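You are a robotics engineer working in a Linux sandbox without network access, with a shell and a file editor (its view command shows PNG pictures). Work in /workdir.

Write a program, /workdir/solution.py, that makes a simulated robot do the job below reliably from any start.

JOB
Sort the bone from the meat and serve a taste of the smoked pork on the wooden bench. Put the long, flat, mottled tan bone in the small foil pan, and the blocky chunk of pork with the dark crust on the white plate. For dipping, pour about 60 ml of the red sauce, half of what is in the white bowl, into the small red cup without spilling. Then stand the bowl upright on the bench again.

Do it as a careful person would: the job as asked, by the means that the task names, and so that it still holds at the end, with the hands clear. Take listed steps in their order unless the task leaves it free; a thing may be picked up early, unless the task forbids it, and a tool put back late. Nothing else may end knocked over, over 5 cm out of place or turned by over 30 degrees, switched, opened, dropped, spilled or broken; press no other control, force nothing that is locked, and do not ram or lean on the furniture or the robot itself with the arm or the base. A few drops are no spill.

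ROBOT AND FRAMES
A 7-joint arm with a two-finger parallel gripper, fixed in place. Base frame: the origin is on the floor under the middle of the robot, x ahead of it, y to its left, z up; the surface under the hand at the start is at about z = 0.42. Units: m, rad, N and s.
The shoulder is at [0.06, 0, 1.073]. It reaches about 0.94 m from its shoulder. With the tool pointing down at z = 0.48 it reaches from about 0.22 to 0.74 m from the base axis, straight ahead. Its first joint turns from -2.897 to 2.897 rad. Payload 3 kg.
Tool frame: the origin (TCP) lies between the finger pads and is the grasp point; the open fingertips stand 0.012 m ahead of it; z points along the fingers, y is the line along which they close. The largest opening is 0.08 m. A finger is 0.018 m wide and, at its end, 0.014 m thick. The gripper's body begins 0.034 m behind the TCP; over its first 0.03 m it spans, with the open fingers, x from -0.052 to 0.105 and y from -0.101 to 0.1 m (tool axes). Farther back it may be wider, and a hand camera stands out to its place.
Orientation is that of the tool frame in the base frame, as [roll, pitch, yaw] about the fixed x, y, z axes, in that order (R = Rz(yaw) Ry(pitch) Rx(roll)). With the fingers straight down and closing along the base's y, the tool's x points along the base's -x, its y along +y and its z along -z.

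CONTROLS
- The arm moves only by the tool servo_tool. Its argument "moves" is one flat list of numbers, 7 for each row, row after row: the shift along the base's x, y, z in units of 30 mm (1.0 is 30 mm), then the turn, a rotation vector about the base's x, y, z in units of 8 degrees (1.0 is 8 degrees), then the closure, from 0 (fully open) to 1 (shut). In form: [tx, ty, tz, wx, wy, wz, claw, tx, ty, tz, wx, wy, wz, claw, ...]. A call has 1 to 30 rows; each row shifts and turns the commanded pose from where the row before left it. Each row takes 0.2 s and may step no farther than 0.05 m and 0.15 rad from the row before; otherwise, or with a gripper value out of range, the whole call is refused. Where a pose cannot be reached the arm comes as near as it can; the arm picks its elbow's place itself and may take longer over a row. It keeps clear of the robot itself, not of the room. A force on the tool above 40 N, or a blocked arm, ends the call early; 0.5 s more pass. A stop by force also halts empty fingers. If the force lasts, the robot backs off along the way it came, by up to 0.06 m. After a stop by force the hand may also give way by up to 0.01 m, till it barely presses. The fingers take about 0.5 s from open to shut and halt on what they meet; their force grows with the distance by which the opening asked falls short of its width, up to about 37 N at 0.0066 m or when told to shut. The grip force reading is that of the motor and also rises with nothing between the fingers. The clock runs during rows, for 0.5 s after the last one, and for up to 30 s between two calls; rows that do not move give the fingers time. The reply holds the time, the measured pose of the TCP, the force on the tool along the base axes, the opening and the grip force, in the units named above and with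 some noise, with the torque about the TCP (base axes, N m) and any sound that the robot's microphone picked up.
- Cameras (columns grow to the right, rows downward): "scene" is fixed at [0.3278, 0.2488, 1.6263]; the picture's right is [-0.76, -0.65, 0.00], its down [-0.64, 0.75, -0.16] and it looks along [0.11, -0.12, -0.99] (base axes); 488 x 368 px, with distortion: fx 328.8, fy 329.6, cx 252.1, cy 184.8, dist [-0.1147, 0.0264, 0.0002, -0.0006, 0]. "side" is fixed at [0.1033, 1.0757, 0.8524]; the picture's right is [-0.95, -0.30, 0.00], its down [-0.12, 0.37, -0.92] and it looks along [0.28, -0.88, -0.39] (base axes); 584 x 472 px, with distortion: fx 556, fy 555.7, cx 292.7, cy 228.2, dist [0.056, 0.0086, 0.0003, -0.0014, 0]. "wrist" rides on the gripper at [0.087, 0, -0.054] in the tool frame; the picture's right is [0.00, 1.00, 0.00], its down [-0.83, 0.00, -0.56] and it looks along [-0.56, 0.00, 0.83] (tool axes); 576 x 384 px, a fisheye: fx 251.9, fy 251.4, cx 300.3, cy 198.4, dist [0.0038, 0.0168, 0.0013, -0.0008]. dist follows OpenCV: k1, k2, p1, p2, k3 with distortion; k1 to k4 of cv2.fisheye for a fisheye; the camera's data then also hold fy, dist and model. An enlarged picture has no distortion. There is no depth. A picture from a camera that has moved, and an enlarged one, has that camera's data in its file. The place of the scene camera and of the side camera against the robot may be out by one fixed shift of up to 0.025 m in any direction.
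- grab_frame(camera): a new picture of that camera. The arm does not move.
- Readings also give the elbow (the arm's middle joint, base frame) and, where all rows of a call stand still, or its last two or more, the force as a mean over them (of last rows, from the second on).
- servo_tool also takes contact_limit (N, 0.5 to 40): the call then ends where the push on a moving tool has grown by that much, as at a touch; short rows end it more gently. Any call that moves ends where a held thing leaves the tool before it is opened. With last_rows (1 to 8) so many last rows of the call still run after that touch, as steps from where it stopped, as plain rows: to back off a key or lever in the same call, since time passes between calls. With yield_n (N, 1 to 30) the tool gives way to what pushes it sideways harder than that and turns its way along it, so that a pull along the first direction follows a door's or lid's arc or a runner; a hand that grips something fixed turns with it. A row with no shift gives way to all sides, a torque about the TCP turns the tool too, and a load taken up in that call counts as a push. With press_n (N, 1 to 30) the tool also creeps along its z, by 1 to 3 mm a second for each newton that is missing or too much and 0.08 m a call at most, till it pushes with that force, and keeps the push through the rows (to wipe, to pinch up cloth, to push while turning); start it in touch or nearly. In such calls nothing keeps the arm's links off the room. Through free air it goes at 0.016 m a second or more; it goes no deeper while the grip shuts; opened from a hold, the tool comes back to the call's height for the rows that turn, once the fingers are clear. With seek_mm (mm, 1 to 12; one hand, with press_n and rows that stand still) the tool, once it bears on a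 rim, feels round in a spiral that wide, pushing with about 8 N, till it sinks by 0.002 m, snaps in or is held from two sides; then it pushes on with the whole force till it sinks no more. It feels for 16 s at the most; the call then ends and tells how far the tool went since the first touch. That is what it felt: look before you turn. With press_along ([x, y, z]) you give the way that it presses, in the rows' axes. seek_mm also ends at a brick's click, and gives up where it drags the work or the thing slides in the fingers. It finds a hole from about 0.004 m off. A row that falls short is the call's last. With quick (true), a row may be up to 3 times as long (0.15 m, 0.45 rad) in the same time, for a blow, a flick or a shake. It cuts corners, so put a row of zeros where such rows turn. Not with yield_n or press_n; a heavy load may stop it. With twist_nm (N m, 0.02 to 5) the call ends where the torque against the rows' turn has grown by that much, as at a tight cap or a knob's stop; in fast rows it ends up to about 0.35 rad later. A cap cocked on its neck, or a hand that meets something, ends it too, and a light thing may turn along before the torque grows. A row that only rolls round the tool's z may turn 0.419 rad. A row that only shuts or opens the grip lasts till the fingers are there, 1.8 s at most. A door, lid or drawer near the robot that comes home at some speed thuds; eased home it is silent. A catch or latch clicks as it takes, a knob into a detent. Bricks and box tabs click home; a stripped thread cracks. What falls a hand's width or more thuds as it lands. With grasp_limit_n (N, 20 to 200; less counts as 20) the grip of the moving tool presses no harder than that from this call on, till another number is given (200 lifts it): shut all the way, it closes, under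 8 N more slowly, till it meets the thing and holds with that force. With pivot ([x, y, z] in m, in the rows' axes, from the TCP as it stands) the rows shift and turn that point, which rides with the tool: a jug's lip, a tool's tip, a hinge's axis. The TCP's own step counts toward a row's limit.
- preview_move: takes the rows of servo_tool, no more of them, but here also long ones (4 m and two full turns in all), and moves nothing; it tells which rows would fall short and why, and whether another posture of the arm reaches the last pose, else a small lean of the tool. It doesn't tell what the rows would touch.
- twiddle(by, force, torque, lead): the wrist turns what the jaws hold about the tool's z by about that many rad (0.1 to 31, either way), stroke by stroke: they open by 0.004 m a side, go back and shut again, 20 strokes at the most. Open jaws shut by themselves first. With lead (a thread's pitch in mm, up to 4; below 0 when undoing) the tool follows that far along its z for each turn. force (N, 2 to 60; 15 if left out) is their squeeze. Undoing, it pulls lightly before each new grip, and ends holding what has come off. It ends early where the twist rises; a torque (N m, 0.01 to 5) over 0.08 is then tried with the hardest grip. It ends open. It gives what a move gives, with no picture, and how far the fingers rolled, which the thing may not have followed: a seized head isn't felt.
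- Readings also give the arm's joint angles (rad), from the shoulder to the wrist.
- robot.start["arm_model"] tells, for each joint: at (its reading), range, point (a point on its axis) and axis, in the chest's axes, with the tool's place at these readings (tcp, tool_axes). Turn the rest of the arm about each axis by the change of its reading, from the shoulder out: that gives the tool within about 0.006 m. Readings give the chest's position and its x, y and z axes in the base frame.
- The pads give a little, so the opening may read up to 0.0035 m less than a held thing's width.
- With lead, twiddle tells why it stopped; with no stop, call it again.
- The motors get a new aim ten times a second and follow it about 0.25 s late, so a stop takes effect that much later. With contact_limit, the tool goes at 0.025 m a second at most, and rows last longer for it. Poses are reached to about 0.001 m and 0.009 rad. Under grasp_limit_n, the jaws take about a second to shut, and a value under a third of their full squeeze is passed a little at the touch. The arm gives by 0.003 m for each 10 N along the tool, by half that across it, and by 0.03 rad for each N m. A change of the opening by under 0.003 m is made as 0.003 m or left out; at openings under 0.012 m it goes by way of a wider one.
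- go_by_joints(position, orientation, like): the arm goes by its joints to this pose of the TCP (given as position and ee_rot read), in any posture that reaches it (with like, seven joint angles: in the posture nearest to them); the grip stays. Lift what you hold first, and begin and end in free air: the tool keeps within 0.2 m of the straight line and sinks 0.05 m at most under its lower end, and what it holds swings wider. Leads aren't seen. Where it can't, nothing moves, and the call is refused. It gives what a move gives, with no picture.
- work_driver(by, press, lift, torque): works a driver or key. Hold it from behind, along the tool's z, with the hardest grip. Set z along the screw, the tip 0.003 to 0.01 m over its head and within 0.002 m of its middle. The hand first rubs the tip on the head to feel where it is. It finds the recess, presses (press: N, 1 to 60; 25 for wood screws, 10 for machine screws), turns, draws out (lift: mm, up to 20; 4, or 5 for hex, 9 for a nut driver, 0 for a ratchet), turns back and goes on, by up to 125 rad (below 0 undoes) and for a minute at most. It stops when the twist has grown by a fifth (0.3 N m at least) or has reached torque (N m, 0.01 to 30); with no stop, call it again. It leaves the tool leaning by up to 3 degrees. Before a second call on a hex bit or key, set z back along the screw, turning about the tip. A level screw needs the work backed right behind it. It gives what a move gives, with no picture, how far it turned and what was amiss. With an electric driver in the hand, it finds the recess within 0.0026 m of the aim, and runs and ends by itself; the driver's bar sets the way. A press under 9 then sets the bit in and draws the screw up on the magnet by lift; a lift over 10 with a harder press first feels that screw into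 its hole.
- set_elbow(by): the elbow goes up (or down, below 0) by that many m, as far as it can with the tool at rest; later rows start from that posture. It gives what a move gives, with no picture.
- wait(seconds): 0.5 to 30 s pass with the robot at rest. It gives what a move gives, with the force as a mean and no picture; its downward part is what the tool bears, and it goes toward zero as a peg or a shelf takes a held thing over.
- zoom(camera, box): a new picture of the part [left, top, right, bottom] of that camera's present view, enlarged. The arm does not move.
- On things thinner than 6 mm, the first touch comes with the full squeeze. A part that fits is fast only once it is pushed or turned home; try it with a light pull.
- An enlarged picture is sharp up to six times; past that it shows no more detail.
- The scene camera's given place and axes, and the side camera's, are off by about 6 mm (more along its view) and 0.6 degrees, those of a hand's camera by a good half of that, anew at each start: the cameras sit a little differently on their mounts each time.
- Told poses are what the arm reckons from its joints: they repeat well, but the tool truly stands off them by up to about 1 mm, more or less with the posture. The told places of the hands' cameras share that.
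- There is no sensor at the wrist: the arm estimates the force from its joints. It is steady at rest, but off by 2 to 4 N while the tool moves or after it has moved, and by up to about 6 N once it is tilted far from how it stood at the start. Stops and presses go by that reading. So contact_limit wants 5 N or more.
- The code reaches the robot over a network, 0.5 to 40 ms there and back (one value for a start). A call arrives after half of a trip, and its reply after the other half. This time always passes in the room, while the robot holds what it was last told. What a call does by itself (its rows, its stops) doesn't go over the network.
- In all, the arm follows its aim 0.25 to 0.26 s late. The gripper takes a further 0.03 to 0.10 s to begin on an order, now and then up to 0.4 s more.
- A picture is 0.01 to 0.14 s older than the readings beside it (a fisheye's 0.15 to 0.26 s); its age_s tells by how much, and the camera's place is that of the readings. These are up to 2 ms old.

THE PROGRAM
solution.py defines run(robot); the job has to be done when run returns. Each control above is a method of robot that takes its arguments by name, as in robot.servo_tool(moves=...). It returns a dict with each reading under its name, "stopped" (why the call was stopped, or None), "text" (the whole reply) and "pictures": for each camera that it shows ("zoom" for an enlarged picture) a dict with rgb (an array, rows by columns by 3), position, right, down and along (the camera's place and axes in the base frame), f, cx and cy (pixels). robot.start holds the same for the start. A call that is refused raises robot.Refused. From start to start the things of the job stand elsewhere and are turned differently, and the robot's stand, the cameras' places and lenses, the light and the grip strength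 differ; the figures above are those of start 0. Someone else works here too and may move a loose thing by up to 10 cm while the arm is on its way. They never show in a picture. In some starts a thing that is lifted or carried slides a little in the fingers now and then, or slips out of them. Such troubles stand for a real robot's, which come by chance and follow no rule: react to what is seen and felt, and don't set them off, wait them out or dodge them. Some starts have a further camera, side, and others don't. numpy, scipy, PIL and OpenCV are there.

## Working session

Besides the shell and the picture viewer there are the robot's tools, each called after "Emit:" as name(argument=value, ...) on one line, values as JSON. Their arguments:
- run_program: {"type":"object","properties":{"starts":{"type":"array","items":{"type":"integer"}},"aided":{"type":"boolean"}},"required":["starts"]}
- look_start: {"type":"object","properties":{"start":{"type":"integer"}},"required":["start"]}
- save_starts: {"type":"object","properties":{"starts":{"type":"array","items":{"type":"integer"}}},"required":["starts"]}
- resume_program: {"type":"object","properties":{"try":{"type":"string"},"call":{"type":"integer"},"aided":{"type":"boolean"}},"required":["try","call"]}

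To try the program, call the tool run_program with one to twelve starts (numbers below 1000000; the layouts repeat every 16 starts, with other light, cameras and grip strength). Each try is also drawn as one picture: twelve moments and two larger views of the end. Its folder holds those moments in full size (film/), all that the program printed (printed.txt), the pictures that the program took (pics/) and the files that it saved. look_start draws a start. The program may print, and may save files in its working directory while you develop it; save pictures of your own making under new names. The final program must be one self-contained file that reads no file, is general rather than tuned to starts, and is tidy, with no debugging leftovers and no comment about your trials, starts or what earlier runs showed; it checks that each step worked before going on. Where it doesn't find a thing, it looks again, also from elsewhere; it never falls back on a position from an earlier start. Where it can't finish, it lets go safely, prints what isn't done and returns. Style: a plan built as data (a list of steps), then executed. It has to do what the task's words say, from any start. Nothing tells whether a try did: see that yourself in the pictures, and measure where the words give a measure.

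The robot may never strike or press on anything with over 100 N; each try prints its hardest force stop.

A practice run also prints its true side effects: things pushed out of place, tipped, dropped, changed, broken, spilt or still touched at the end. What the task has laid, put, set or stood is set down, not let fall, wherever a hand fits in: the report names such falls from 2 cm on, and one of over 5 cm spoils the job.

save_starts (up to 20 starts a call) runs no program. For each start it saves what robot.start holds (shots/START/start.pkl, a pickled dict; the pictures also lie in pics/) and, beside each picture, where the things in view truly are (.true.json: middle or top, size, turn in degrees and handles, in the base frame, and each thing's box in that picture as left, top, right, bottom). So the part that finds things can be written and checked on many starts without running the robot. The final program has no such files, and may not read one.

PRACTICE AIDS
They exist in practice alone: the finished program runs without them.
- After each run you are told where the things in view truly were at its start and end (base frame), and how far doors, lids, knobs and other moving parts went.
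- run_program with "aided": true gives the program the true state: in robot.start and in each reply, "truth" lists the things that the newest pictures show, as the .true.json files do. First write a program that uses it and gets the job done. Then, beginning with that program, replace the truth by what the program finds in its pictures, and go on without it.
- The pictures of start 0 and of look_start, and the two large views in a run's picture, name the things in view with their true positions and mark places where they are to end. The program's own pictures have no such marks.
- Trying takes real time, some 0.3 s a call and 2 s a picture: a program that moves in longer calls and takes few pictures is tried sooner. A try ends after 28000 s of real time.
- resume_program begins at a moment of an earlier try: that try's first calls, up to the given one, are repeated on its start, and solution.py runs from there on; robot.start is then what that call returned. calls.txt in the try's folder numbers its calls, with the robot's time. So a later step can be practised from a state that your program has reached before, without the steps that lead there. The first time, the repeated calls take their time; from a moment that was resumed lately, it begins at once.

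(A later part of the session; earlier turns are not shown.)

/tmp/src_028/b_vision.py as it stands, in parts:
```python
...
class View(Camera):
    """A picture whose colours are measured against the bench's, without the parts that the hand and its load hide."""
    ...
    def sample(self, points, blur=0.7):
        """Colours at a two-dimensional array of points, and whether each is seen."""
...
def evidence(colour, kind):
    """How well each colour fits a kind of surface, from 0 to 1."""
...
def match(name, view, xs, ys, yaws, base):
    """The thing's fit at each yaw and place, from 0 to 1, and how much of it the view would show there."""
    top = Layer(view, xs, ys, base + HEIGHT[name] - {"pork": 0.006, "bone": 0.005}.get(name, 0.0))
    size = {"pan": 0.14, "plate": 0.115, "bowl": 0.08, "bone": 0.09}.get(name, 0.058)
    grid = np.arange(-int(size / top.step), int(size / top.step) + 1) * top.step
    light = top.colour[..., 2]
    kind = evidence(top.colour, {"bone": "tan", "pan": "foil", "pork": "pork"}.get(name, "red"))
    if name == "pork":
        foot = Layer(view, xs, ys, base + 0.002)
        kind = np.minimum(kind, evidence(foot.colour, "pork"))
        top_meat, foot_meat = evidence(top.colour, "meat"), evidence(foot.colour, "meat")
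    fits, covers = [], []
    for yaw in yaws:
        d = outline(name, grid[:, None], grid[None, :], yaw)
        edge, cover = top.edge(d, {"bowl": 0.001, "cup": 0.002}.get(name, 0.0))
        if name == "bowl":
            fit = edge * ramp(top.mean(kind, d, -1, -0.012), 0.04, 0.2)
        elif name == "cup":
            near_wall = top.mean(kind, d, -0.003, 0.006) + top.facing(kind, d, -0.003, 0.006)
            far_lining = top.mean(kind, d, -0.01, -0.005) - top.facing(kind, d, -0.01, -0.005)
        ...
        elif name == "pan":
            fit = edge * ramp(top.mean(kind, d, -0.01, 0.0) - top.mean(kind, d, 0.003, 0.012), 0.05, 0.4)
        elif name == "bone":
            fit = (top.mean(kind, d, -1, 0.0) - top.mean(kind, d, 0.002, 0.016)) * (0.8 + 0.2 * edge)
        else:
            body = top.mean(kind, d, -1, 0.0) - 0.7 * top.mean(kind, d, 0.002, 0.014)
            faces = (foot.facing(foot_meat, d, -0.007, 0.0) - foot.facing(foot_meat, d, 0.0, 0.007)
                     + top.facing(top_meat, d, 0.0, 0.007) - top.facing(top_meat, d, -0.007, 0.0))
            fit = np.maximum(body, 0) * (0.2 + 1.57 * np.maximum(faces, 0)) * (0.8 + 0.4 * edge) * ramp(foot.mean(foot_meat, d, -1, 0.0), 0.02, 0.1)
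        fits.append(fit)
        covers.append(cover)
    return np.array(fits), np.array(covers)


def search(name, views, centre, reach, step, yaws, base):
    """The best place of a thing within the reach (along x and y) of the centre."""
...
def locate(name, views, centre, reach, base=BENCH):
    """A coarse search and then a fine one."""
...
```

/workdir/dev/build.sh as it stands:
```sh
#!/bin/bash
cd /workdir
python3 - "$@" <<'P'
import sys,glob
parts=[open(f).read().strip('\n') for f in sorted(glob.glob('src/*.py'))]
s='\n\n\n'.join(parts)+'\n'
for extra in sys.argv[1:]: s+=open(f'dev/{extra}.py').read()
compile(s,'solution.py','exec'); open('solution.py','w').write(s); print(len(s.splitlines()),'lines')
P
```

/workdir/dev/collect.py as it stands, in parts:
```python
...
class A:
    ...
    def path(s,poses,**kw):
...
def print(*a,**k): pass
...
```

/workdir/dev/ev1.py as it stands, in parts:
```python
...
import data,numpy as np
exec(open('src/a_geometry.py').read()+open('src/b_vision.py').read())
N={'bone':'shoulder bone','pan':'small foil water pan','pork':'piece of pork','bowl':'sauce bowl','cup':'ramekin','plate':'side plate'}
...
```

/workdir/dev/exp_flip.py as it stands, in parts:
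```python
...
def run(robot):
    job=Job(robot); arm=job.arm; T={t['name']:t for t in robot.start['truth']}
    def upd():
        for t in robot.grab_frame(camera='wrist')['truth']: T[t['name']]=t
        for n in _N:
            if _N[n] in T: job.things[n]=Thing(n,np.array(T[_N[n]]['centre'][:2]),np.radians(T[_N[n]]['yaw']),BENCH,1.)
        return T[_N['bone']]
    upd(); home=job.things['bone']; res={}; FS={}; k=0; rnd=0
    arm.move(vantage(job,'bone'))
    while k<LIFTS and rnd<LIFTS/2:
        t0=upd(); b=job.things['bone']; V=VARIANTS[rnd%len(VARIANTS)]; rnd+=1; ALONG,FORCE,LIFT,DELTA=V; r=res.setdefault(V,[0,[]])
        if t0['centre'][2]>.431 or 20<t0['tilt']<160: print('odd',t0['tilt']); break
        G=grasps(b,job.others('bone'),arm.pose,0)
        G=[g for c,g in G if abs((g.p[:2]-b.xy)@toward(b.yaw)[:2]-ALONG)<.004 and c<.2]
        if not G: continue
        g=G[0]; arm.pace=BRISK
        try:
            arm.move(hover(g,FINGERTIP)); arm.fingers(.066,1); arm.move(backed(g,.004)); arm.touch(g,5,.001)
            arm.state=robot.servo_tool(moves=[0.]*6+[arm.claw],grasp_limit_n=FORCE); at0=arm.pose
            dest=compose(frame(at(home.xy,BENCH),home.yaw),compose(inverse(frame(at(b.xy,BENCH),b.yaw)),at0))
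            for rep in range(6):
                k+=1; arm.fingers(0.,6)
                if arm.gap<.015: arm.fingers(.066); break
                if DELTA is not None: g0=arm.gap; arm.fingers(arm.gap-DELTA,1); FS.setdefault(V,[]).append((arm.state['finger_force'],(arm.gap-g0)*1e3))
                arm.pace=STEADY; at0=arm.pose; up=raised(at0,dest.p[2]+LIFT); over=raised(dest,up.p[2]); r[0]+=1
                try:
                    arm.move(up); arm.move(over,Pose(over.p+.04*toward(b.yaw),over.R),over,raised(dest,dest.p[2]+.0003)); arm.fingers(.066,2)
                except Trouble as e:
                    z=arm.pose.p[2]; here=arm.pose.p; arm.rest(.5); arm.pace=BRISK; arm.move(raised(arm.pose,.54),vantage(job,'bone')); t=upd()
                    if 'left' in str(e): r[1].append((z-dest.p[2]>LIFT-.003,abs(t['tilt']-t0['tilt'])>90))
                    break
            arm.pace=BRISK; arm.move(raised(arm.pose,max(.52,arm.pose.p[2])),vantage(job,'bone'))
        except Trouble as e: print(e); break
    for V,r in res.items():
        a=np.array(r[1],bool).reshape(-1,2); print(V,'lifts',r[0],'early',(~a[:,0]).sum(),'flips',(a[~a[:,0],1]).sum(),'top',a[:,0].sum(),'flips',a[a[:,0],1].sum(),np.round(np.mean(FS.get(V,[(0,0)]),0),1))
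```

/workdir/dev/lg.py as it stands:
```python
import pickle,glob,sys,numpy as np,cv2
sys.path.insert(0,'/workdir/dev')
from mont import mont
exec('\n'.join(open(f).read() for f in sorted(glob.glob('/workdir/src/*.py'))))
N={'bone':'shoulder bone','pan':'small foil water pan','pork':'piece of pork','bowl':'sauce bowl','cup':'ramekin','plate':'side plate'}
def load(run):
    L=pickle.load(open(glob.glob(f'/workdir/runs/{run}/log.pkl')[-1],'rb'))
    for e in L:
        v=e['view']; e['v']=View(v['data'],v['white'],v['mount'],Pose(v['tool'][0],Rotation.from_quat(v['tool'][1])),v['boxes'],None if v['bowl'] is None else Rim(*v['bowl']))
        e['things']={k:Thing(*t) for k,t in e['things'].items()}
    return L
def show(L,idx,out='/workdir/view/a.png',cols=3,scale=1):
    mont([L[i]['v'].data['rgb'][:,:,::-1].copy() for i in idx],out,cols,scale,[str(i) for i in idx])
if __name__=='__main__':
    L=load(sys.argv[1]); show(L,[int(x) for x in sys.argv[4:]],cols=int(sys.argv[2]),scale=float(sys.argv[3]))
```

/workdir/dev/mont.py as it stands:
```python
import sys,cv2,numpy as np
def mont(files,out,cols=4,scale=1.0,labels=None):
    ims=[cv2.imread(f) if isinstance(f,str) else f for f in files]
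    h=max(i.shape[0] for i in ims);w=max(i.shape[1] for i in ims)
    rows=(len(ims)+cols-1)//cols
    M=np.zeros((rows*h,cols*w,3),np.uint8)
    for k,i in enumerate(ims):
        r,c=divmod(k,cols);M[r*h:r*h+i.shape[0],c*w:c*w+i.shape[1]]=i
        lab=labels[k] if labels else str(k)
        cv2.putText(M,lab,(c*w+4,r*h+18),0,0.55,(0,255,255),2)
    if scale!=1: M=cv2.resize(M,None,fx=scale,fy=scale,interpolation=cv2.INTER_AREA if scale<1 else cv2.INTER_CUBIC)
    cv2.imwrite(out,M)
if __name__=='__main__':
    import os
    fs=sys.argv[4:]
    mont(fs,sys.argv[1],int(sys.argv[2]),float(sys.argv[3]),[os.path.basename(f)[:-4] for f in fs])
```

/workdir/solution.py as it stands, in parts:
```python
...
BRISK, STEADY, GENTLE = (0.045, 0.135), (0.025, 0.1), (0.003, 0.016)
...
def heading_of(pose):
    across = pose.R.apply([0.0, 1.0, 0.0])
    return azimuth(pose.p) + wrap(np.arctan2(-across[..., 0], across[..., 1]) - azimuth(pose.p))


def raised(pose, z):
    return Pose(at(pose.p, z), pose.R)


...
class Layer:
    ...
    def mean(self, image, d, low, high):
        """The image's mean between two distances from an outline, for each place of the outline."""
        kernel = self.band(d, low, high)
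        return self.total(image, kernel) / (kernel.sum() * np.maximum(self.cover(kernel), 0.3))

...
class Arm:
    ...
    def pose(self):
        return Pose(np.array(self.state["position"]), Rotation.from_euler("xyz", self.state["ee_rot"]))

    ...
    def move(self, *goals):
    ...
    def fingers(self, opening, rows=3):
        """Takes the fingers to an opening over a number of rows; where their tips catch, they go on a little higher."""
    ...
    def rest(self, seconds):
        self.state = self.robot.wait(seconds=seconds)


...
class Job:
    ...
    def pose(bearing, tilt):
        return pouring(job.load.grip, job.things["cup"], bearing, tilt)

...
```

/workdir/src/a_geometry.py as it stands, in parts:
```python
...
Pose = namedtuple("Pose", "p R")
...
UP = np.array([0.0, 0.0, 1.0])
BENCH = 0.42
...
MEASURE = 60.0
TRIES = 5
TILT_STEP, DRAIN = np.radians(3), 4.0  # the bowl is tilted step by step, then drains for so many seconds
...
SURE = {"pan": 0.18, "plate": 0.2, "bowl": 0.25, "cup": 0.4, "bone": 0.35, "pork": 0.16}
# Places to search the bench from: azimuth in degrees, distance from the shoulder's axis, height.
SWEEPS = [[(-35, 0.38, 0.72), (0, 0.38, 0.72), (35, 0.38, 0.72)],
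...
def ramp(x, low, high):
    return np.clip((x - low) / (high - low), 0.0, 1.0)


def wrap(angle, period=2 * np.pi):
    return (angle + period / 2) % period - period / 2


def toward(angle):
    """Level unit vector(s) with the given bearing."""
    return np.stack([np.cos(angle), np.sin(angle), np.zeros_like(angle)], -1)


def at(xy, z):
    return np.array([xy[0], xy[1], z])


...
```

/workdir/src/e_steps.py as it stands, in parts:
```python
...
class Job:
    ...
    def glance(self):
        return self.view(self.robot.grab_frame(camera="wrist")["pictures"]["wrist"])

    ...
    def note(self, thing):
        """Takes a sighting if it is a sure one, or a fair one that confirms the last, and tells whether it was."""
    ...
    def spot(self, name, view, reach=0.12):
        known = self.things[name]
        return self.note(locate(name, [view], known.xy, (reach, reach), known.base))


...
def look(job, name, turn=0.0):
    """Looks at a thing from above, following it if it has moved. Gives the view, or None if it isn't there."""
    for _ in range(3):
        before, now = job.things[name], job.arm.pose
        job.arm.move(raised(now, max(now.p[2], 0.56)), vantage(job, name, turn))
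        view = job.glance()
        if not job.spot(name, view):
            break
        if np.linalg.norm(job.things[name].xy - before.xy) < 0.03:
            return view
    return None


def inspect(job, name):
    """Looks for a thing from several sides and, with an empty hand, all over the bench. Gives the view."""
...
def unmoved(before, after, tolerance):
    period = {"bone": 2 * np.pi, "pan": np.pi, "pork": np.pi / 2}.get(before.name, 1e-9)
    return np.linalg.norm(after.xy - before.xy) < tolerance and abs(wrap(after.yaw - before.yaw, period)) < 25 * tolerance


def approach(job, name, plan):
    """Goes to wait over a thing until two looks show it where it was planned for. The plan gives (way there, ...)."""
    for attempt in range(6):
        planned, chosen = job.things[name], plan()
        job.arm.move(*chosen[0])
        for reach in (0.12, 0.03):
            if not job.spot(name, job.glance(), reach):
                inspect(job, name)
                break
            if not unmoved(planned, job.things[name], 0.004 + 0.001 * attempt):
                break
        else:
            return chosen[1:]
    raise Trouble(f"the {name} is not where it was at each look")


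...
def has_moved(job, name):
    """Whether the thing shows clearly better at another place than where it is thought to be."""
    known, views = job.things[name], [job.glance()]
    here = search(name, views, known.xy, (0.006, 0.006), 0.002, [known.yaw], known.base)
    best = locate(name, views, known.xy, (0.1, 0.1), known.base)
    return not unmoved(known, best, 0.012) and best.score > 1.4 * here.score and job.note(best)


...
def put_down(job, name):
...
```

View /workdir/view/a.png

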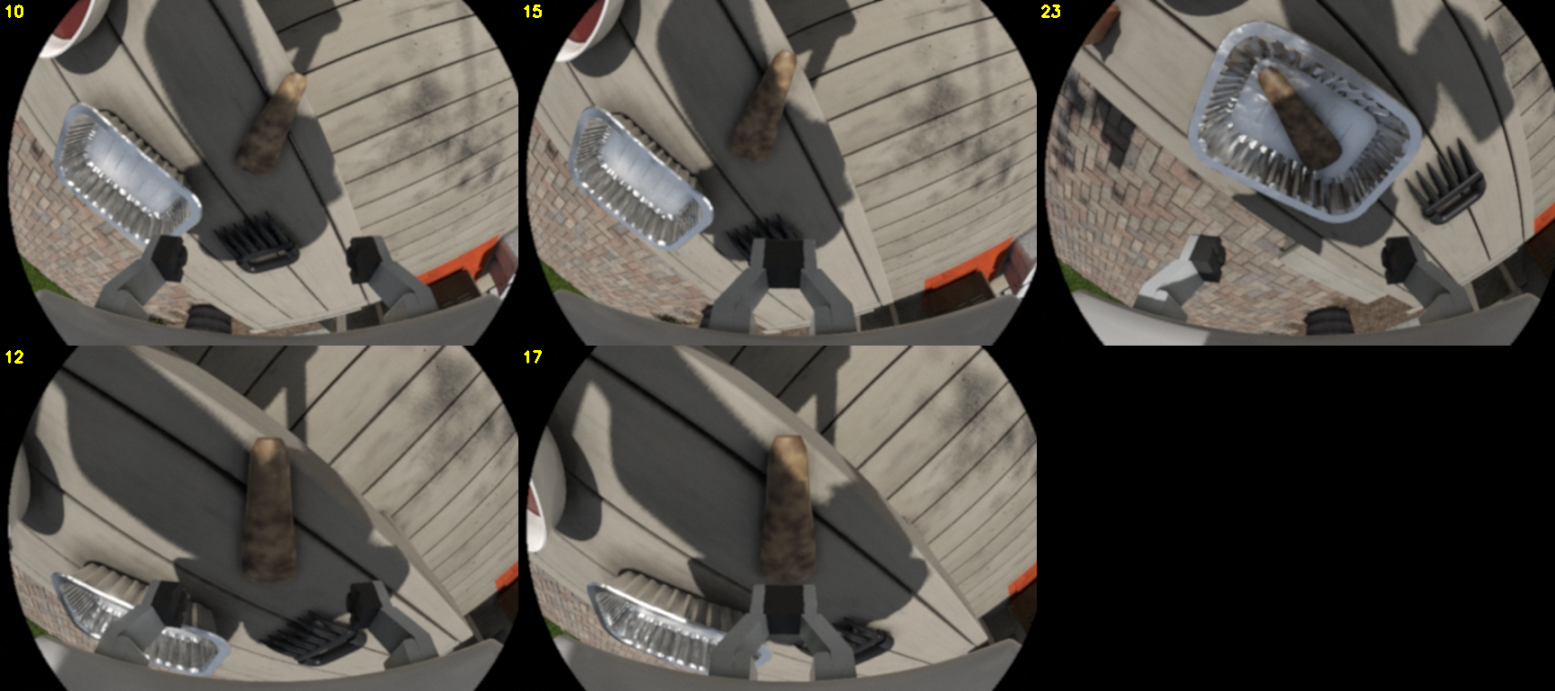

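```bash
cd /workdir && python3 - <<'P'
s=open('dev/exp_flip.py').read()
s=s.replace("ALONG,FORCE,LIFT=V","ALONG,FORCE,LIFT,DELTA=V")
s=s.replace("""                arm.pace=STEADY; at0""","""                if DELTA is not None: g0=arm.gap; arm.fingers(arm.gap-DELTA,1); FS.setdefault(V,[]).append((arm.state['finger_force'],(arm.gap-g0)*1e3))
                arm.pace=STEADY; at0""")
s=s.replace("res={};","res={}; FS={};")
s=s.replace("a[a[:,0],1].sum())","a[a[:,0],1].sum(),np.round(np.mean(FS.get(V,[(0,0)]),0),1))")
s=s.replace("arm.fingers(.06,2)","arm.fingers(.066,2)")
open('dev/exp_flip.py','w').write(s)
P
dev/build.sh exp_flip; echo "LIFTS=270;VARIANTS=[(-.04,200,.09,.001),(-.04,200,.09,.003),(-.04,20,.09,.002)]" >> solution.py
```

```text
1346 lines
```

Emit:
run_program(starts=[70,79,88,83], aided=true)

```text
start 70: the program ran to its end; ended at 2872 s after 1660 calls; force stops 24, the hardest at 40 N; side effects: pork right bone tipped; pork right bone is still touched; picture: runs/045_start70/film.png
truly, at the start (base frame, m): shoulder bone middle [0.38, 0.437, 0.426], turned 0.0 degrees; small foil water pan middle [0.58, 0.437, 0.445], turned -90.0 degrees; piece of pork middle [0.623, 0.082, 0.447], turned 73.0 degrees; side plate middle [0.554, -0.351, 0.43], turned 2.0 degrees; sauce bowl middle [0.411, 0.159, 0.451], turned -49.0 degrees; ramekin middle [0.329, -0.067, 0.443], turned -100.0 degrees; right deck bench top [0.49, -0.15, 0.42], turned -90.0 degrees; meat claw middle [0.45, 0.665, 0.431], turned -90.0 degrees
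truly, at the end (base frame, m): shoulder bone middle [0.344, 0.532, 0.604], turned 62.0 degrees; small foil water pan middle [0.58, 0.437, 0.445], turned -90.0 degrees; piece of pork middle [0.623, 0.082, 0.447], turned 73.0 degrees; side plate middle [0.554, -0.351, 0.43], turned 2.0 degrees; sauce bowl middle [0.411, 0.159, 0.451], turned -49.0 degrees; ramekin middle [0.329, -0.067, 0.443], turned -100.0 degrees; right deck bench top [0.49, -0.15, 0.42], turned -90.0 degrees; meat claw middle [0.45, 0.665, 0.431], turned -90.0 degrees
odd 174
(-0.04, 200, 0.09, 0.001) lifts 74 early 10 flips 0 top 7 flips 2 [21.6  0.2]
(-0.04, 200, 0.09, 0.003) lifts 73 early 11 flips 0 top 6 flips 0 [21.6  0.2]
(-0.04, 20, 0.09, 0.002) lifts 72 early 8 flips 0 top 7 flips 1 [19.4  0. ]

start 79: the program ran to its end; ended at 671 s after 360 calls; force stops 1, the hardest at 40 N; side effects: pork right bone tipped; pork right bone is still touched; picture: runs/045_start79/film.png
truly, at the start (base frame, m): shoulder bone middle [0.357, 0.25, 0.426], turned 148.0 degrees; small foil water pan middle [0.633, 0.303, 0.445], turned -82.0 degrees; piece of pork middle [0.641, 0.053, 0.447], turned 149.0 degrees; side plate middle [0.523, -0.462, 0.43], turned 32.0 degrees; sauce bowl middle [0.394, 0.049, 0.451], turned -180.0 degrees; ramekin middle [0.433, -0.197, 0.443], turned -30.0 degrees; right deck bench top [0.49, -0.15, 0.42], turned -90.0 degrees; meat claw middle [0.45, 0.391, 0.431], turned -90.0 degrees
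truly, at the end (base frame, m): shoulder bone middle [0.293, 0.2, 0.602], turned -142.0 degrees; small foil water pan middle [0.633, 0.303, 0.445], turned -82.0 degrees; piece of pork middle [0.641, 0.053, 0.447], turned 149.0 degrees; side plate middle [0.523, -0.462, 0.43], turned 32.0 degrees; sauce bowl middle [0.394, 0.049, 0.451], turned -180.0 degrees; ramekin middle [0.433, -0.197, 0.443], turned -30.0 degrees; right deck bench top [0.49, -0.15, 0.42], turned -90.0 degrees; meat claw middle [0.45, 0.391, 0.431], turned -90.0 degrees
odd 166
(-0.04, 200, 0.09, 0.001) lifts 17 early 2 flips 0 top 2 flips 1 [21.1  0.2]
(-0.04, 200, 0.09, 0.003) lifts 15 early 0 flips 0 top 2 flips 2 [21.1  0.1]
(-0.04, 20, 0.09, 0.002) lifts 19 early 1 flips 0 top 1 flips 0 [19.1  0. ]

start 88: the program ran to its end; ended at 571 s after 307 calls; force stops 2, the hardest at 40 N; side effects: pork right bone tipped; picture: runs/045_start88/film.png
truly, at the start (base frame, m): shoulder bone middle [0.41, 0.389, 0.426], turned -4.0 degrees; small foil water pan middle [0.63, 0.372, 0.445], turned -90.0 degrees; piece of pork middle [0.629, 0.143, 0.447], turned -42.0 degrees; side plate middle [0.432, -0.29, 0.43], turned -70.0 degrees; sauce bowl middle [0.444, 0.236, 0.451], turned -84.0 degrees; ramekin middle [0.398, 0.021, 0.443], turned -42.0 degrees; right deck bench top [0.54, -0.1, 0.42], turned -90.0 degrees
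truly, at the end (base frame, m): shoulder bone middle [0.417, 0.387, 0.426], turned -10.0 degrees; small foil water pan middle [0.63, 0.372, 0.445], turned -90.0 degrees; piece of pork middle [0.629, 0.143, 0.447], turned -42.0 degrees; side plate middle [0.432, -0.29, 0.43], turned -70.0 degrees; sauce bowl middle [0.444, 0.236, 0.451], turned -84.0 degrees; ramekin middle [0.398, 0.021, 0.443], turned -42.0 degrees; right deck bench top [0.54, -0.1, 0.42], turned -90.0 degrees; meat claw middle [0.5, 0.6, 0.431], turned -90.0 degrees
the arm fell short of a pose
(-0.04, 200, 0.09, 0.001) lifts 18 early 2 flips 1 top 2 flips 0 [20.1  0.3]
(-0.04, 200, 0.09, 0.003) lifts 11 early 1 flips 0 top 1 flips 0 [20.1  0.2]
(-0.04, 20, 0.09, 0.002) lifts 13 early 2 flips 0 top 0 flips 0 [17.9  0. ]

start 83: the program ran to its end; ended at 501 s after 400 calls; force stops 1, the hardest at 40 N; side effects: pork right bone tipped; shoulder bone was let fall 3 cm into its place; picture: runs/045_start83/film.png
truly, at the start (base frame, m): shoulder bone middle [0.462, 0.315, 0.426], turned -165.0 degrees; small foil water pan middle [0.661, 0.305, 0.445], turned -85.0 degrees; piece of pork middle [0.63, 0.021, 0.447], turned 51.0 degrees; side plate middle [0.573, -0.381, 0.43], turned 153.0 degrees; sauce bowl middle [0.441, 0.143, 0.451], turned -123.0 degrees; ramekin middle [0.508, -0.08, 0.443], turned 29.0 degrees; right deck bench top [0.54, -0.1, 0.42], turned -90.0 degrees
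truly, at the end (base frame, m): shoulder bone middle [0.473, 0.286, 0.426], turned 175.0 degrees; small foil water pan middle [0.661, 0.305, 0.445], turned -85.0 degrees; piece of pork middle [0.63, 0.021, 0.447], turned 51.0 degrees; side plate middle [0.573, -0.381, 0.43], turned 153.0 degrees; sauce bowl middle [0.441, 0.143, 0.451], turned -123.0 degrees; ramekin middle [0.508, -0.08, 0.443], turned 29.0 degrees; right deck bench top [0.54, -0.1, 0.42], turned -90.0 degrees; meat claw middle [0.5, 0.61, 0.431], turned -90.0 degrees
(-0.04, 200, 0.09, 0.001) lifts 16 early 1 flips 1 top 1 flips 0 [20.4  0.3]
(-0.04, 200, 0.09, 0.003) lifts 14 early 1 flips 0 top 0 flips 0 [20.5  0.2]
(-0.04, 20, 0.09, 0.002) lifts 12 early 0 flips 0 top 0 flips 0 [18.7  0. ]
```

```bash
cd /workdir; cat > dev/held.py <<'P'
import glob,pickle,numpy as np
o=[]
for f in sorted(glob.glob('runs/0[234]*/log.pkl')):
    try: L=pickle.load(open(f,'rb'))
    except Exception: continue
    t=[e['truth']['shoulder bone']['tilt'] for e in L if e['step']=="put_down('bone',)" and 'shoulder bone' in e['truth']]
    if t: o.append(f"{f[5:8]}_{f.split('start')[1].split('/')[0]}:{min(t)}-{max(t)}")
print(' '.join(o))
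P
python3 dev/held.py
```

```text
020_48:4-4 020_49:4-5 020_50:4-4 020_51:1-6 020_52:2-2 020_53:10-10 020_54:2-7 020_55:5-5 021_56:4-5 021_57:5-5 021_58:8-8 021_59:4-4 021_60:4-4 021_61:5-6 021_62:5-7 021_63:7-7 023_58:7-7 023_60:4-5 023_64:6-6 023_65:5-5 023_66:3-5 023_67:1-5 024_51:1-1 024_66:3-4 024_68:1-2 024_69:10-10 024_70:1-3 024_71:174-174 028_66:2-3 028_70:5-5 028_71:5-6 028_72:5-6 028_73:5-5 028_74:2-2 028_75:5-6 028_76:6-6 039_70:174-174 039_77:9-9 039_78:2-3 039_79:4-5 039_80:4-5 039_86:3-3 039_88:6-6 039_90:8-9 043_102:6-6 043_106:1-1 043_83:175-175 043_84:5-6 043_85:9-10 043_87:169-169 043_89:5-5 043_92:4-4
```

```bash
cd /workdir && cat > dev/porkset.py <<'P'
import sys;sys.path.insert(0,'/workdir/dev')
from lg import *
S=[]
for f in sorted(glob.glob('/workdir/runs/*/log.pkl')):
    run=f.split('/')[-2]
    if run<'019': continue
    try: L=pickle.load(open(f,'rb'))
    except Exception: continue
    txt=open(f.replace('.pkl','.txt')).read()
    import re
    idx=sorted({int(i) for i in re.findall(r'see\[(\d+)\] pork r0.12',txt)})
    seen=0
    for i in idx:
        e=L[i]; t=e['truth'].get('piece of pork')
        if not t or t['centre'][2]>.46: continue
        if e['view']['data']['rgb'].shape[:2]!=(384,576): pass
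        S.append(dict(run=run,i=i,view=e['view'],t=t,step=e['step']))
pickle.dump(S,open('/tmp/porkset.pkl','wb')); print(len(S),sum(s['t']['centre'][2]>.45 for s in S))
P
python3 dev/porkset.py; cat > dev/porkev.py <<'P'
import sys;sys.path.insert(0,'/workdir/dev')
from lg import *
from multiprocessing import Pool
S=pickle.load(open('/tmp/porkset.pkl','rb'))
def V(s):
    v=s['view']; return View(v['data'],v['white'],v['mount'],Pose(v['tool'][0],Rotation.from_quat(v['tool'][1])),v['boxes'],None)
def one(s):
    t=s['t']; xy=np.array(t['centre'][:2]); base=BENCH+(.009 if t['centre'][2]>.45 else 0); v=V(s)
    th=locate('pork',[v],xy+[.003,-.002],(.12,.12),base)
    off=locate('pork',[v],xy+[0,.16*np.sign(-xy[1])],(.1,.1),BENCH)
    return th.score,np.linalg.norm(th.xy-xy)*1e3,abs(wrap(np.degrees(th.yaw)-t['yaw'],90)),base>BENCH,v.tool.p[2]>.58,off.score
if __name__=='__main__':
    cv2.setNumThreads(1)
    R=np.array(Pool(2).map(one,S),float); np.save('/tmp/porkR.npy',R)
    for pl in (0,1):
        for hi in (1,0):
            m=(R[:,3]==pl)&(R[:,4]==hi)
            if m.any(): print('plate' if pl else 'bench','high' if hi else 'low',m.sum(),'score',np.percentile(R[m,0],[0,5,25,50]).round(2),'err',np.percentile(R[m,1],[50,90,97,100]).round(1),'yaw',np.percentile(R[m,2],[50,90,97,100]).round(0))
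    print('false',np.percentile(R[:,5],[50,90,99,100]).round(3))
    print([(S[k]['run'][:3]+'_'+S[k]['run'][9:],S[k]['i'],round(R[k,0],2)) for k in np.argsort(R[:,0])[:8]])
    print([(S[k]['run'][:3]+'_'+S[k]['run'][9:],S[k]['i'],round(R[k,1])) for k in np.argsort(-R[:,1])[:16]])
P
time python3 dev/porkev.py
```

```text
238 69
bench high 75 score [0.18 0.31 0.37 0.48] err [3.  5.  5.3 8.9] yaw [2. 5. 7. 7.]
bench low 94 score [0.07 0.23 0.31 0.44] err [ 3.6  7.1 12.5 13. ] yaw [ 4. 14. 20. 24.]
plate high 67 score [0.05 0.1  0.18 0.2 ] err [ 3.2  5.5 18.8 19.3] yaw [ 3.  8. 40. 40.]
plate low 2 score [0.27 0.28 0.34 0.4 ] err [3.6 4.  4.1 4.1] yaw [3. 4. 4. 4.]
false [0.    0.015 0.033 0.04 ]
[('043_92', 30, np.float64(0.05)), ('043_92', 31, np.float64(0.05)), ('043_92', 37, np.float64(0.06)), ('028_74', 24, np.float64(0.07)), ('043_92', 36, np.float64(0.1)), ('028_76', 34, np.float64(0.1)), ('021_60', 32, np.float64(0.12)), ('043_92', 51, np.float64(0.13))]
[('043_92', 37, 19), ('043_92', 30, 19), ('043_92', 31, 19), ('043_92', 32, 17), ('043_83', 51, 13), ('043_83', 59, 13), ('043_83', 33, 13), ('043_83', 46, 13), ('043_83', 53, 12), ('043_92', 38, 12), ('043_83', 35, 11), ('043_83', 48, 11), ('043_83', 44, 11), ('043_83', 55, 11), ('043_83', 49, 9), ('028_74', 24, 8)]
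real	3m30.046s
user	6m18.632s
sys	0m0.534s
```

```bash
cd /workdir && cat > dev/porkcol.py <<'P'
import sys;sys.path.insert(0,'/workdir/dev')
from porkev import *
R=np.load('/tmp/porkR.npy'); out=[]
for s,r in zip(S,R):
    t=s['t']; v=V(s); c=np.array(t['centre']); yaw=np.radians(t['yaw']); base=c[2]-.027
    ns=toward(yaw+np.arange(4)*np.pi/2); n=ns[np.argmax(ns@(v.position-c))]
    u,z=np.meshgrid(np.linspace(-.017,.017,12),np.linspace(.012,.036,8))
    P=at(c,base)+.025*n+u[...,None]*np.cross(UP,n)+z[...,None]*UP
    col,ok=v.sample(P); face=np.median(col.reshape(-1,3),0)
    u,w=np.meshgrid(np.linspace(-.015,.015,8),np.linspace(-.015,.015,8))
    col2,_=v.sample(at(c,base+.05)+u[...,None]*n+w[...,None]*np.cross(UP,n)); top=np.median(col2.reshape(-1,3),0)
    out.append([r[3],r[4],r[0],*face,evidence(col,'meat').mean(),*top,evidence(col2,'pork').mean()])
O=np.array(out); np.set_printoptions(precision=2,suppress=True,linewidth=150)
for pl in (0,1):
    m=(O[:,0]==pl)&(O[:,1]==1); o=O[m]; X=np.c_[o[:,2],o[:,3]+o[:,4],o[:,3]-o[:,4],o[:,4],o[:,5],o[:,6],o[:,9],o[:,10]]
    print('plate' if pl else 'bench','score a+b a-b b light meat | toplight topev'); print(np.percentile(X,[0,10,50,90],axis=0))
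    print(X[np.argsort(X[:,0])[:5]])
P
python3 dev/porkcol.py
```

```text
bench score a+b a-b b light meat | toplight topev
[[ 0.18  0.22  0.03  0.07 -0.87  0.42 -1.38  0.73]
 [ 0.33  0.25  0.04  0.08 -0.71  0.56 -1.3   0.81]
 [ 0.48  0.37  0.06  0.16 -0.24  0.95 -1.2   0.87]
 [ 0.67  0.41  0.09  0.18 -0.16  0.99 -1.1   0.91]]
[[ 0.18  0.22  0.08  0.07 -0.84  0.42 -1.18  0.75]
 [ 0.27  0.39  0.05  0.17 -0.24  0.92 -1.03  0.73]
 [ 0.3   0.36  0.07  0.15 -0.04  0.93 -1.01  0.78]
 [ 0.3   0.23  0.09  0.07 -0.85  0.45 -1.17  0.81]
 [ 0.31  0.4   0.05  0.18 -0.18  0.99 -1.17  0.84]]
plate score a+b a-b b light meat | toplight topev
[[ 0.05  0.07  0.06  0.01 -0.6   0.   -1.83  0.55]
 [ 0.13  0.14  0.07  0.02 -0.44  0.08 -1.73  0.73]
 [ 0.2   0.18  0.09  0.05 -0.2   0.21 -1.34  0.83]
 [ 0.5   0.3   0.1   0.11 -0.09  0.84 -1.18  0.9 ]]
[[ 0.05  0.18  0.08  0.05 -0.13  0.16 -1.2   0.68]
 [ 0.05  0.18  0.07  0.05 -0.12  0.18 -1.24  0.75]
 [ 0.06  0.15  0.07  0.04 -0.08  0.09 -1.77  0.77]
 [ 0.1   0.07  0.06  0.01 -0.07  0.   -0.82  0.55]
 [ 0.1   0.19  0.09  0.05 -0.12  0.24 -1.61  0.73]]
```

```bash
cd /workdir && python3 - <<'P'
def sub(f,a,b):
    s=open(f).read(); assert s.count(a)==1,(f,a,s.count(a)); open(f,'w').write(s.replace(a,b))
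A,B,E='src/a_geometry.py','src/b_vision.py','src/e_steps.py'
sub(A,'''# Places to search the bench from''','''PLATE_GLOW = np.float32([-0.06, -0.08, 0.0])  # how the light thrown back by the plate pales what lies on it
# Places to search the bench from''')
sub(A,"TRIES = 5","TRIES = 8")
sub(B,'''        kind = np.minimum(kind, evidence(foot.colour, "pork"))
        top_meat, foot_meat = evidence(top.colour, "meat"), evidence(foot.colour, "meat")
''','''        colours = [layer.colour - PLATE_GLOW * (base > BENCH) for layer in (top, foot)]
        kind = np.minimum(*(evidence(colour, "pork") for colour in colours))
        top_meat, foot_meat = (evidence(colour, "meat") for colour in colours)
''')
sub(B,'''"pan": "foil", "pork": "pork"}.get''','''"pan": "foil"}.get''')
sub(B,'''            fit = np.maximum(body, 0) * (0.2 + 1.57 * np.maximum(faces, 0)) * (0.8 + 0.4 * edge) * ramp(foot.mean(foot_meat, d, -1, 0.0), 0.02, 0.1)
''','''            fit = np.maximum(body, 0) * (0.2 + 1.57 * np.maximum(faces, 0)) * (0.8 + 0.4 * edge)
            fit *= ramp(foot.mean(foot_meat, d, -1, 0.0), 0.02, 0.1)
''')
sub(E,'''def approach(job, name, plan):''','''def elsewhere(known, seen, view, tolerance, margin):
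    """Whether a sighting is at another place than the known one, and fits the view better than that by the margin."""
    here = search(known.name, [view], known.xy, (tolerance / 2,) * 2, 0.002, [known.yaw], known.base)
    return not unmoved(known, seen, tolerance) and seen.score > margin * here.score


def approach(job, name, plan):''')
sub(E,'''            if not job.spot(name, job.glance(), reach):
                inspect(job, name)
                break
            if not unmoved(planned, job.things[name], 0.004 + 0.001 * attempt):
                break
        else:
            return chosen[1:]''','''            view = job.glance()
            if not job.spot(name, view, reach):
                inspect(job, name)
                break
            if elsewhere(planned, job.things[name], view, 0.004, 1.15 + 0.15 * attempt):
                break
        else:
            job.things[name] = planned
            return chosen[1:]''')
sub(E,'''    known, views = job.things[name], [job.glance()]
    here = search(name, views, known.xy, (0.006, 0.006), 0.002, [known.yaw], known.base)
    best = locate(name, views, known.xy, (0.1, 0.1), known.base)
    return not unmoved(known, best, 0.012) and best.score > 1.4 * here.score and job.note(best)''','''    known, view = job.things[name], job.glance()
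    seen = locate(name, [view], known.xy, (0.1, 0.1), known.base)
    return elsewhere(known, seen, view, 0.012, 1.4) and job.note(seen)''')
P
cat > dev/porkev2.py <<'P'
import sys;sys.path.insert(0,'/workdir/dev')
from porkev import *
R0=np.load('/tmp/porkR.npy')
def two(s):
    t=s['t']; xy=np.array(t['centre'][:2]); base=BENCH+(.009 if t['centre'][2]>.45 else 0); v=V(s)
    th=locate('pork',[v],xy+[.003,-.002],(.12,.12),base)
    here=search('pork',[v],xy,(.002,.002),.002,[np.radians(t['yaw'])],base)
    return th.score,np.linalg.norm(th.xy-xy)*1e3,abs(wrap(np.degrees(th.yaw)-t['yaw'],90)),th.score/here.score
if __name__=='__main__':
    cv2.setNumThreads(1); np.set_printoptions(precision=2,suppress=True,linewidth=150)
    R=np.array(Pool(2).map(two,[s for s,r in zip(S,R0) if r[3]]))
    print('plate',np.percentile(R,[0,5,50,95,100],axis=0))
    R=np.array(Pool(2).map(two,[s for s,r in zip(S,R0) if not r[3] and not r[4] and (r[1]>5 or r[2]>8)])); print(R[np.argsort(R[:,1])].T)
P
python3 dev/porkev2.py
```

```text
plate [[0.21 1.   0.   0.94]
 [0.36 1.41 0.   0.96]
 [0.45 3.16 2.   1.02]
 [0.74 5.1  4.   1.1 ]
 [0.8  6.32 4.   1.14]]
[[ 0.52  0.51  0.42  0.54  0.49  0.07  0.22  0.23  0.22  0.23  0.25  0.23  0.22  0.22  0.23]
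 [ 5.    5.    5.1   5.1   5.83  7.62 11.18 11.18 11.18 11.18 12.08 12.53 12.53 12.53 13.  ]
 [ 3.    3.    5.    3.    2.   16.   20.   18.   18.   20.   20.   24.   24.   20.   20.  ]
 [ 0.97  0.96  1.11  0.99  1.02  1.43  0.77  0.94  0.82  1.01  0.87  0.83  0.72  0.79  1.2 ]]
```

```bash
cd /workdir && python3 - <<'P'
s=open('dev/exp_flip.py').read()
s=s.replace("ALONG,FORCE,LIFT,DELTA=V","ALONG,FORCE,LIFT,ROLL=V; DELTA=None")
s=s.replace("g=G[0]; arm.pace=BRISK","g=G[0]; g=Pose(g.p+.042*abs(ROLL)*UP,Rotation.from_rotvec(ROLL*toward(b.yaw))*g.R); arm.pace=BRISK")
s=s.replace("z=arm.pose.p[2]; here=arm.pose.p; arm.rest(.5);","z=arm.pose.p[2]; here=arm.pose.p; arm.fingers(.07);")
s=s.replace("abs(t['tilt']-t0['tilt'])>90))","abs(t['tilt']-t0['tilt'])>90)); FS.setdefault(V,[]).append((t0['tilt']>90,round((np.array(t['centre'][:2])-here[:2])@toward(heading_of(at0)*0+yaw0+np.pi/2)[:2]*1e3)))")
s=s.replace("k+=1; arm.fingers(0.,6)","k+=1; yaw0=b.yaw if rep==0 else home.yaw; arm.fingers(0.,6)")
s=s.replace("np.round(np.mean(FS.get(V,[(0,0)]),0),1))","'v',' '.join(str(v)+('*' if f else '') for (u,v),f in zip(FS.get(V,[]),a[:,1]) if abs(v)>14 or f))")
s=s.replace("if t0['centre'][2]>.431 or 20<t0['tilt']<160: print('odd',t0['tilt']); break","if t0['centre'][2]>.431 or 20<t0['tilt']<160: print('odd',t0['tilt']); break")
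s=s.replace("except Trouble as e: print(e); break","except Trouble as e: arm.fingers(.07); arm.blocked=[]; arm.pace=BRISK; arm.move(raised(arm.pose,.6))")
open('dev/exp_flip.py','w').write(s)
P
dev/build.sh exp_flip; echo "LIFTS=420;VARIANTS=[(-.04,20,.065,0),(-.04,200,.082,.06),(-.04,200,.082,-.06)]" >> solution.py
```

```text
1356 lines
```

Emit:
run_program(starts=[70,79,71,83], aided=true)

```text
start 70: the program ran to its end; ended at 4870 s after 2639 calls; force stops 16, the hardest at 46 N; side effects: pork right bone tipped; pork right bone was dropped, not set down; shoulder bone was let fall 7 cm into its place; picture: runs/046_start70/film.png
truly, at the start (base frame, m): shoulder bone middle [0.38, 0.437, 0.426], turned 0.0 degrees; small foil water pan middle [0.58, 0.437, 0.445], turned -90.0 degrees; piece of pork middle [0.623, 0.082, 0.447], turned 73.0 degrees; side plate middle [0.554, -0.351, 0.43], turned 2.0 degrees; sauce bowl middle [0.411, 0.159, 0.451], turned -49.0 degrees; ramekin middle [0.329, -0.067, 0.443], turned -100.0 degrees; right deck bench top [0.49, -0.15, 0.42], turned -90.0 degrees; meat claw middle [0.45, 0.665, 0.431], turned -90.0 degrees
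truly, at the end (base frame, m): shoulder bone middle [0.375, 0.441, 0.426], turned -5.0 degrees; small foil water pan middle [0.58, 0.437, 0.445], turned -90.0 degrees; piece of pork middle [0.623, 0.082, 0.447], turned 73.0 degrees; side plate middle [0.554, -0.351, 0.43], turned 2.0 degrees; sauce bowl middle [0.411, 0.159, 0.451], turned -49.0 degrees; ramekin middle [0.329, -0.067, 0.443], turned -100.0 degrees; right deck bench top [0.49, -0.15, 0.42], turned -90.0 degrees; meat claw middle [0.45, 0.665, 0.431], turned -90.0 degrees
(-0.04, 20, 0.065, 0) lifts 138 early 3 flips 0 top 25 flips 3 v -36* -15 15 -35* -45*
(-0.04, 200, 0.082, 0.06) lifts 151 early 13 flips 0 top 15 flips 4 v 42* 38* -2* -16 -44* -18 -15
(-0.04, 200, 0.082, -0.06) lifts 135 early 16 flips 4 top 15 flips 6 v -48* 18 -45* 16 -17 19 -65* -47* -51* -40* -51* -43* -64* -41*

start 79: the program ran to its end; ended at 1908 s after 1110 calls; force stops 1, the hardest at 40 N; side effects: pork right bone tipped; pork right bone was dropped, not set down; shoulder bone was let fall 6 cm into its place; picture: runs/046_start79/film.png
truly, at the start (base frame, m): shoulder bone middle [0.357, 0.25, 0.426], turned 148.0 degrees; small foil water pan middle [0.633, 0.303, 0.445], turned -82.0 degrees; piece of pork middle [0.641, 0.053, 0.447], turned 149.0 degrees; side plate middle [0.523, -0.462, 0.43], turned 32.0 degrees; sauce bowl middle [0.394, 0.049, 0.451], turned -180.0 degrees; ramekin middle [0.433, -0.197, 0.443], turned -30.0 degrees; right deck bench top [0.49, -0.15, 0.42], turned -90.0 degrees; meat claw middle [0.45, 0.391, 0.431], turned -90.0 degrees
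truly, at the end (base frame, m): shoulder bone middle [0.378, 0.231, 0.426], turned 149.0 degrees; small foil water pan middle [0.633, 0.303, 0.445], turned -82.0 degrees; piece of pork middle [0.641, 0.053, 0.447], turned 149.0 degrees; side plate middle [0.523, -0.462, 0.43], turned 32.0 degrees; sauce bowl middle [0.394, 0.049, 0.451], turned -180.0 degrees; ramekin middle [0.433, -0.197, 0.443], turned -30.0 degrees; right deck bench top [0.49, -0.15, 0.42], turned -90.0 degrees; meat claw middle [0.45, 0.391, 0.431], turned -90.0 degrees
(-0.04, 20, 0.065, 0) lifts 57 early 0 flips 0 top 6 flips 2 v -45* -25*
(-0.04, 200, 0.082, 0.06) lifts 59 early 3 flips 0 top 2 flips 1 v -34*
(-0.04, 200, 0.082, -0.06) lifts 49 early 4 flips 0 top 4 flips 0 v

start 71: the program ran to its end; ended at 4542 s after 2572 calls; force stops 5, the hardest at 40 N; side effects: pork right bone tipped; pork right bone on the floor; pork right bone was dropped, not set down; picture: runs/046_start71/film.png
truly, at the start (base frame, m): shoulder bone middle [0.336, 0.529, 0.426], turned 38.0 degrees; small foil water pan middle [0.542, 0.487, 0.445], turned -76.0 degrees; piece of pork middle [0.606, 0.186, 0.447], turned 171.0 degrees; side plate middle [0.54, -0.155, 0.43], turned 142.0 degrees; sauce bowl middle [0.442, 0.255, 0.451], turned -166.0 degrees; ramekin middle [0.399, 0.095, 0.443], turned -25.0 degrees; right deck bench top [0.49, 0.25, 0.42], turned -90.0 degrees
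truly, at the end (base frame, m): shoulder bone middle [-0.031, 0.462, 0.006], turned 91.0 degrees; small foil water pan middle [0.542, 0.487, 0.445], turned -76.0 degrees; piece of pork middle [0.606, 0.186, 0.447], turned 171.0 degrees; side plate middle [0.54, -0.155, 0.43], turned 142.0 degrees; sauce bowl middle [0.442, 0.255, 0.451], turned -166.0 degrees; ramekin middle [0.399, 0.095, 0.443], turned -25.0 degrees; right deck bench top [0.49, 0.25, 0.42], turned -90.0 degrees
(-0.04, 20, 0.065, 0) lifts 136 early 3 flips 0 top 17 flips 3 v -52* -34* -18 122*
(-0.04, 200, 0.082, 0.06) lifts 140 early 12 flips 0 top 8 flips 3 v -34* 1* -46* -44
(-0.04, 200, 0.082, -0.06) lifts 117 early 14 flips 0 top 8 flips 1 v -19 15 20 3*

start 83: the program ran to its end; ended at 3577 s after 2091 calls; force stops 12, the hardest at 40 N; side effects: pork right bone tipped; pork right bone was dropped, not set down; shoulder bone was let fall 7 cm into its place; picture: runs/046_start83/film.png
truly, at the start (base frame, m): shoulder bone middle [0.462, 0.315, 0.426], turned -165.0 degrees; small foil water pan middle [0.661, 0.305, 0.445], turned -85.0 degrees; piece of pork middle [0.63, 0.021, 0.447], turned 51.0 degrees; side plate middle [0.573, -0.381, 0.43], turned 153.0 degrees; sauce bowl middle [0.441, 0.143, 0.451], turned -123.0 degrees; ramekin middle [0.508, -0.08, 0.443], turned 29.0 degrees; right deck bench top [0.54, -0.1, 0.42], turned -90.0 degrees
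truly, at the end (base frame, m): shoulder bone middle [0.454, 0.315, 0.426], turned 173.0 degrees; small foil water pan middle [0.661, 0.305, 0.445], turned -85.0 degrees; piece of pork middle [0.63, 0.021, 0.447], turned 51.0 degrees; side plate middle [0.573, -0.381, 0.43], turned 153.0 degrees; sauce bowl middle [0.441, 0.143, 0.451], turned -123.0 degrees; ramekin middle [0.508, -0.08, 0.443], turned 29.0 degrees; right deck bench top [0.54, -0.1, 0.42], turned -90.0 degrees; meat claw middle [0.5, 0.61, 0.431], turned -90.0 degrees
(-0.04, 20, 0.065, 0) lifts 127 early 0 flips 0 top 11 flips 1 v -24*
(-0.04, 200, 0.082, 0.06) lifts 98 early 8 flips 2 top 12 flips 2 v -20* -7* -30* -20*
(-0.04, 200, 0.082, -0.06) lifts 101 early 10 flips 1 top 8 flips 1 v -46* -41*
```

```bash
cd /workdir && dev/build.sh tail
```

```text
1376 lines
```

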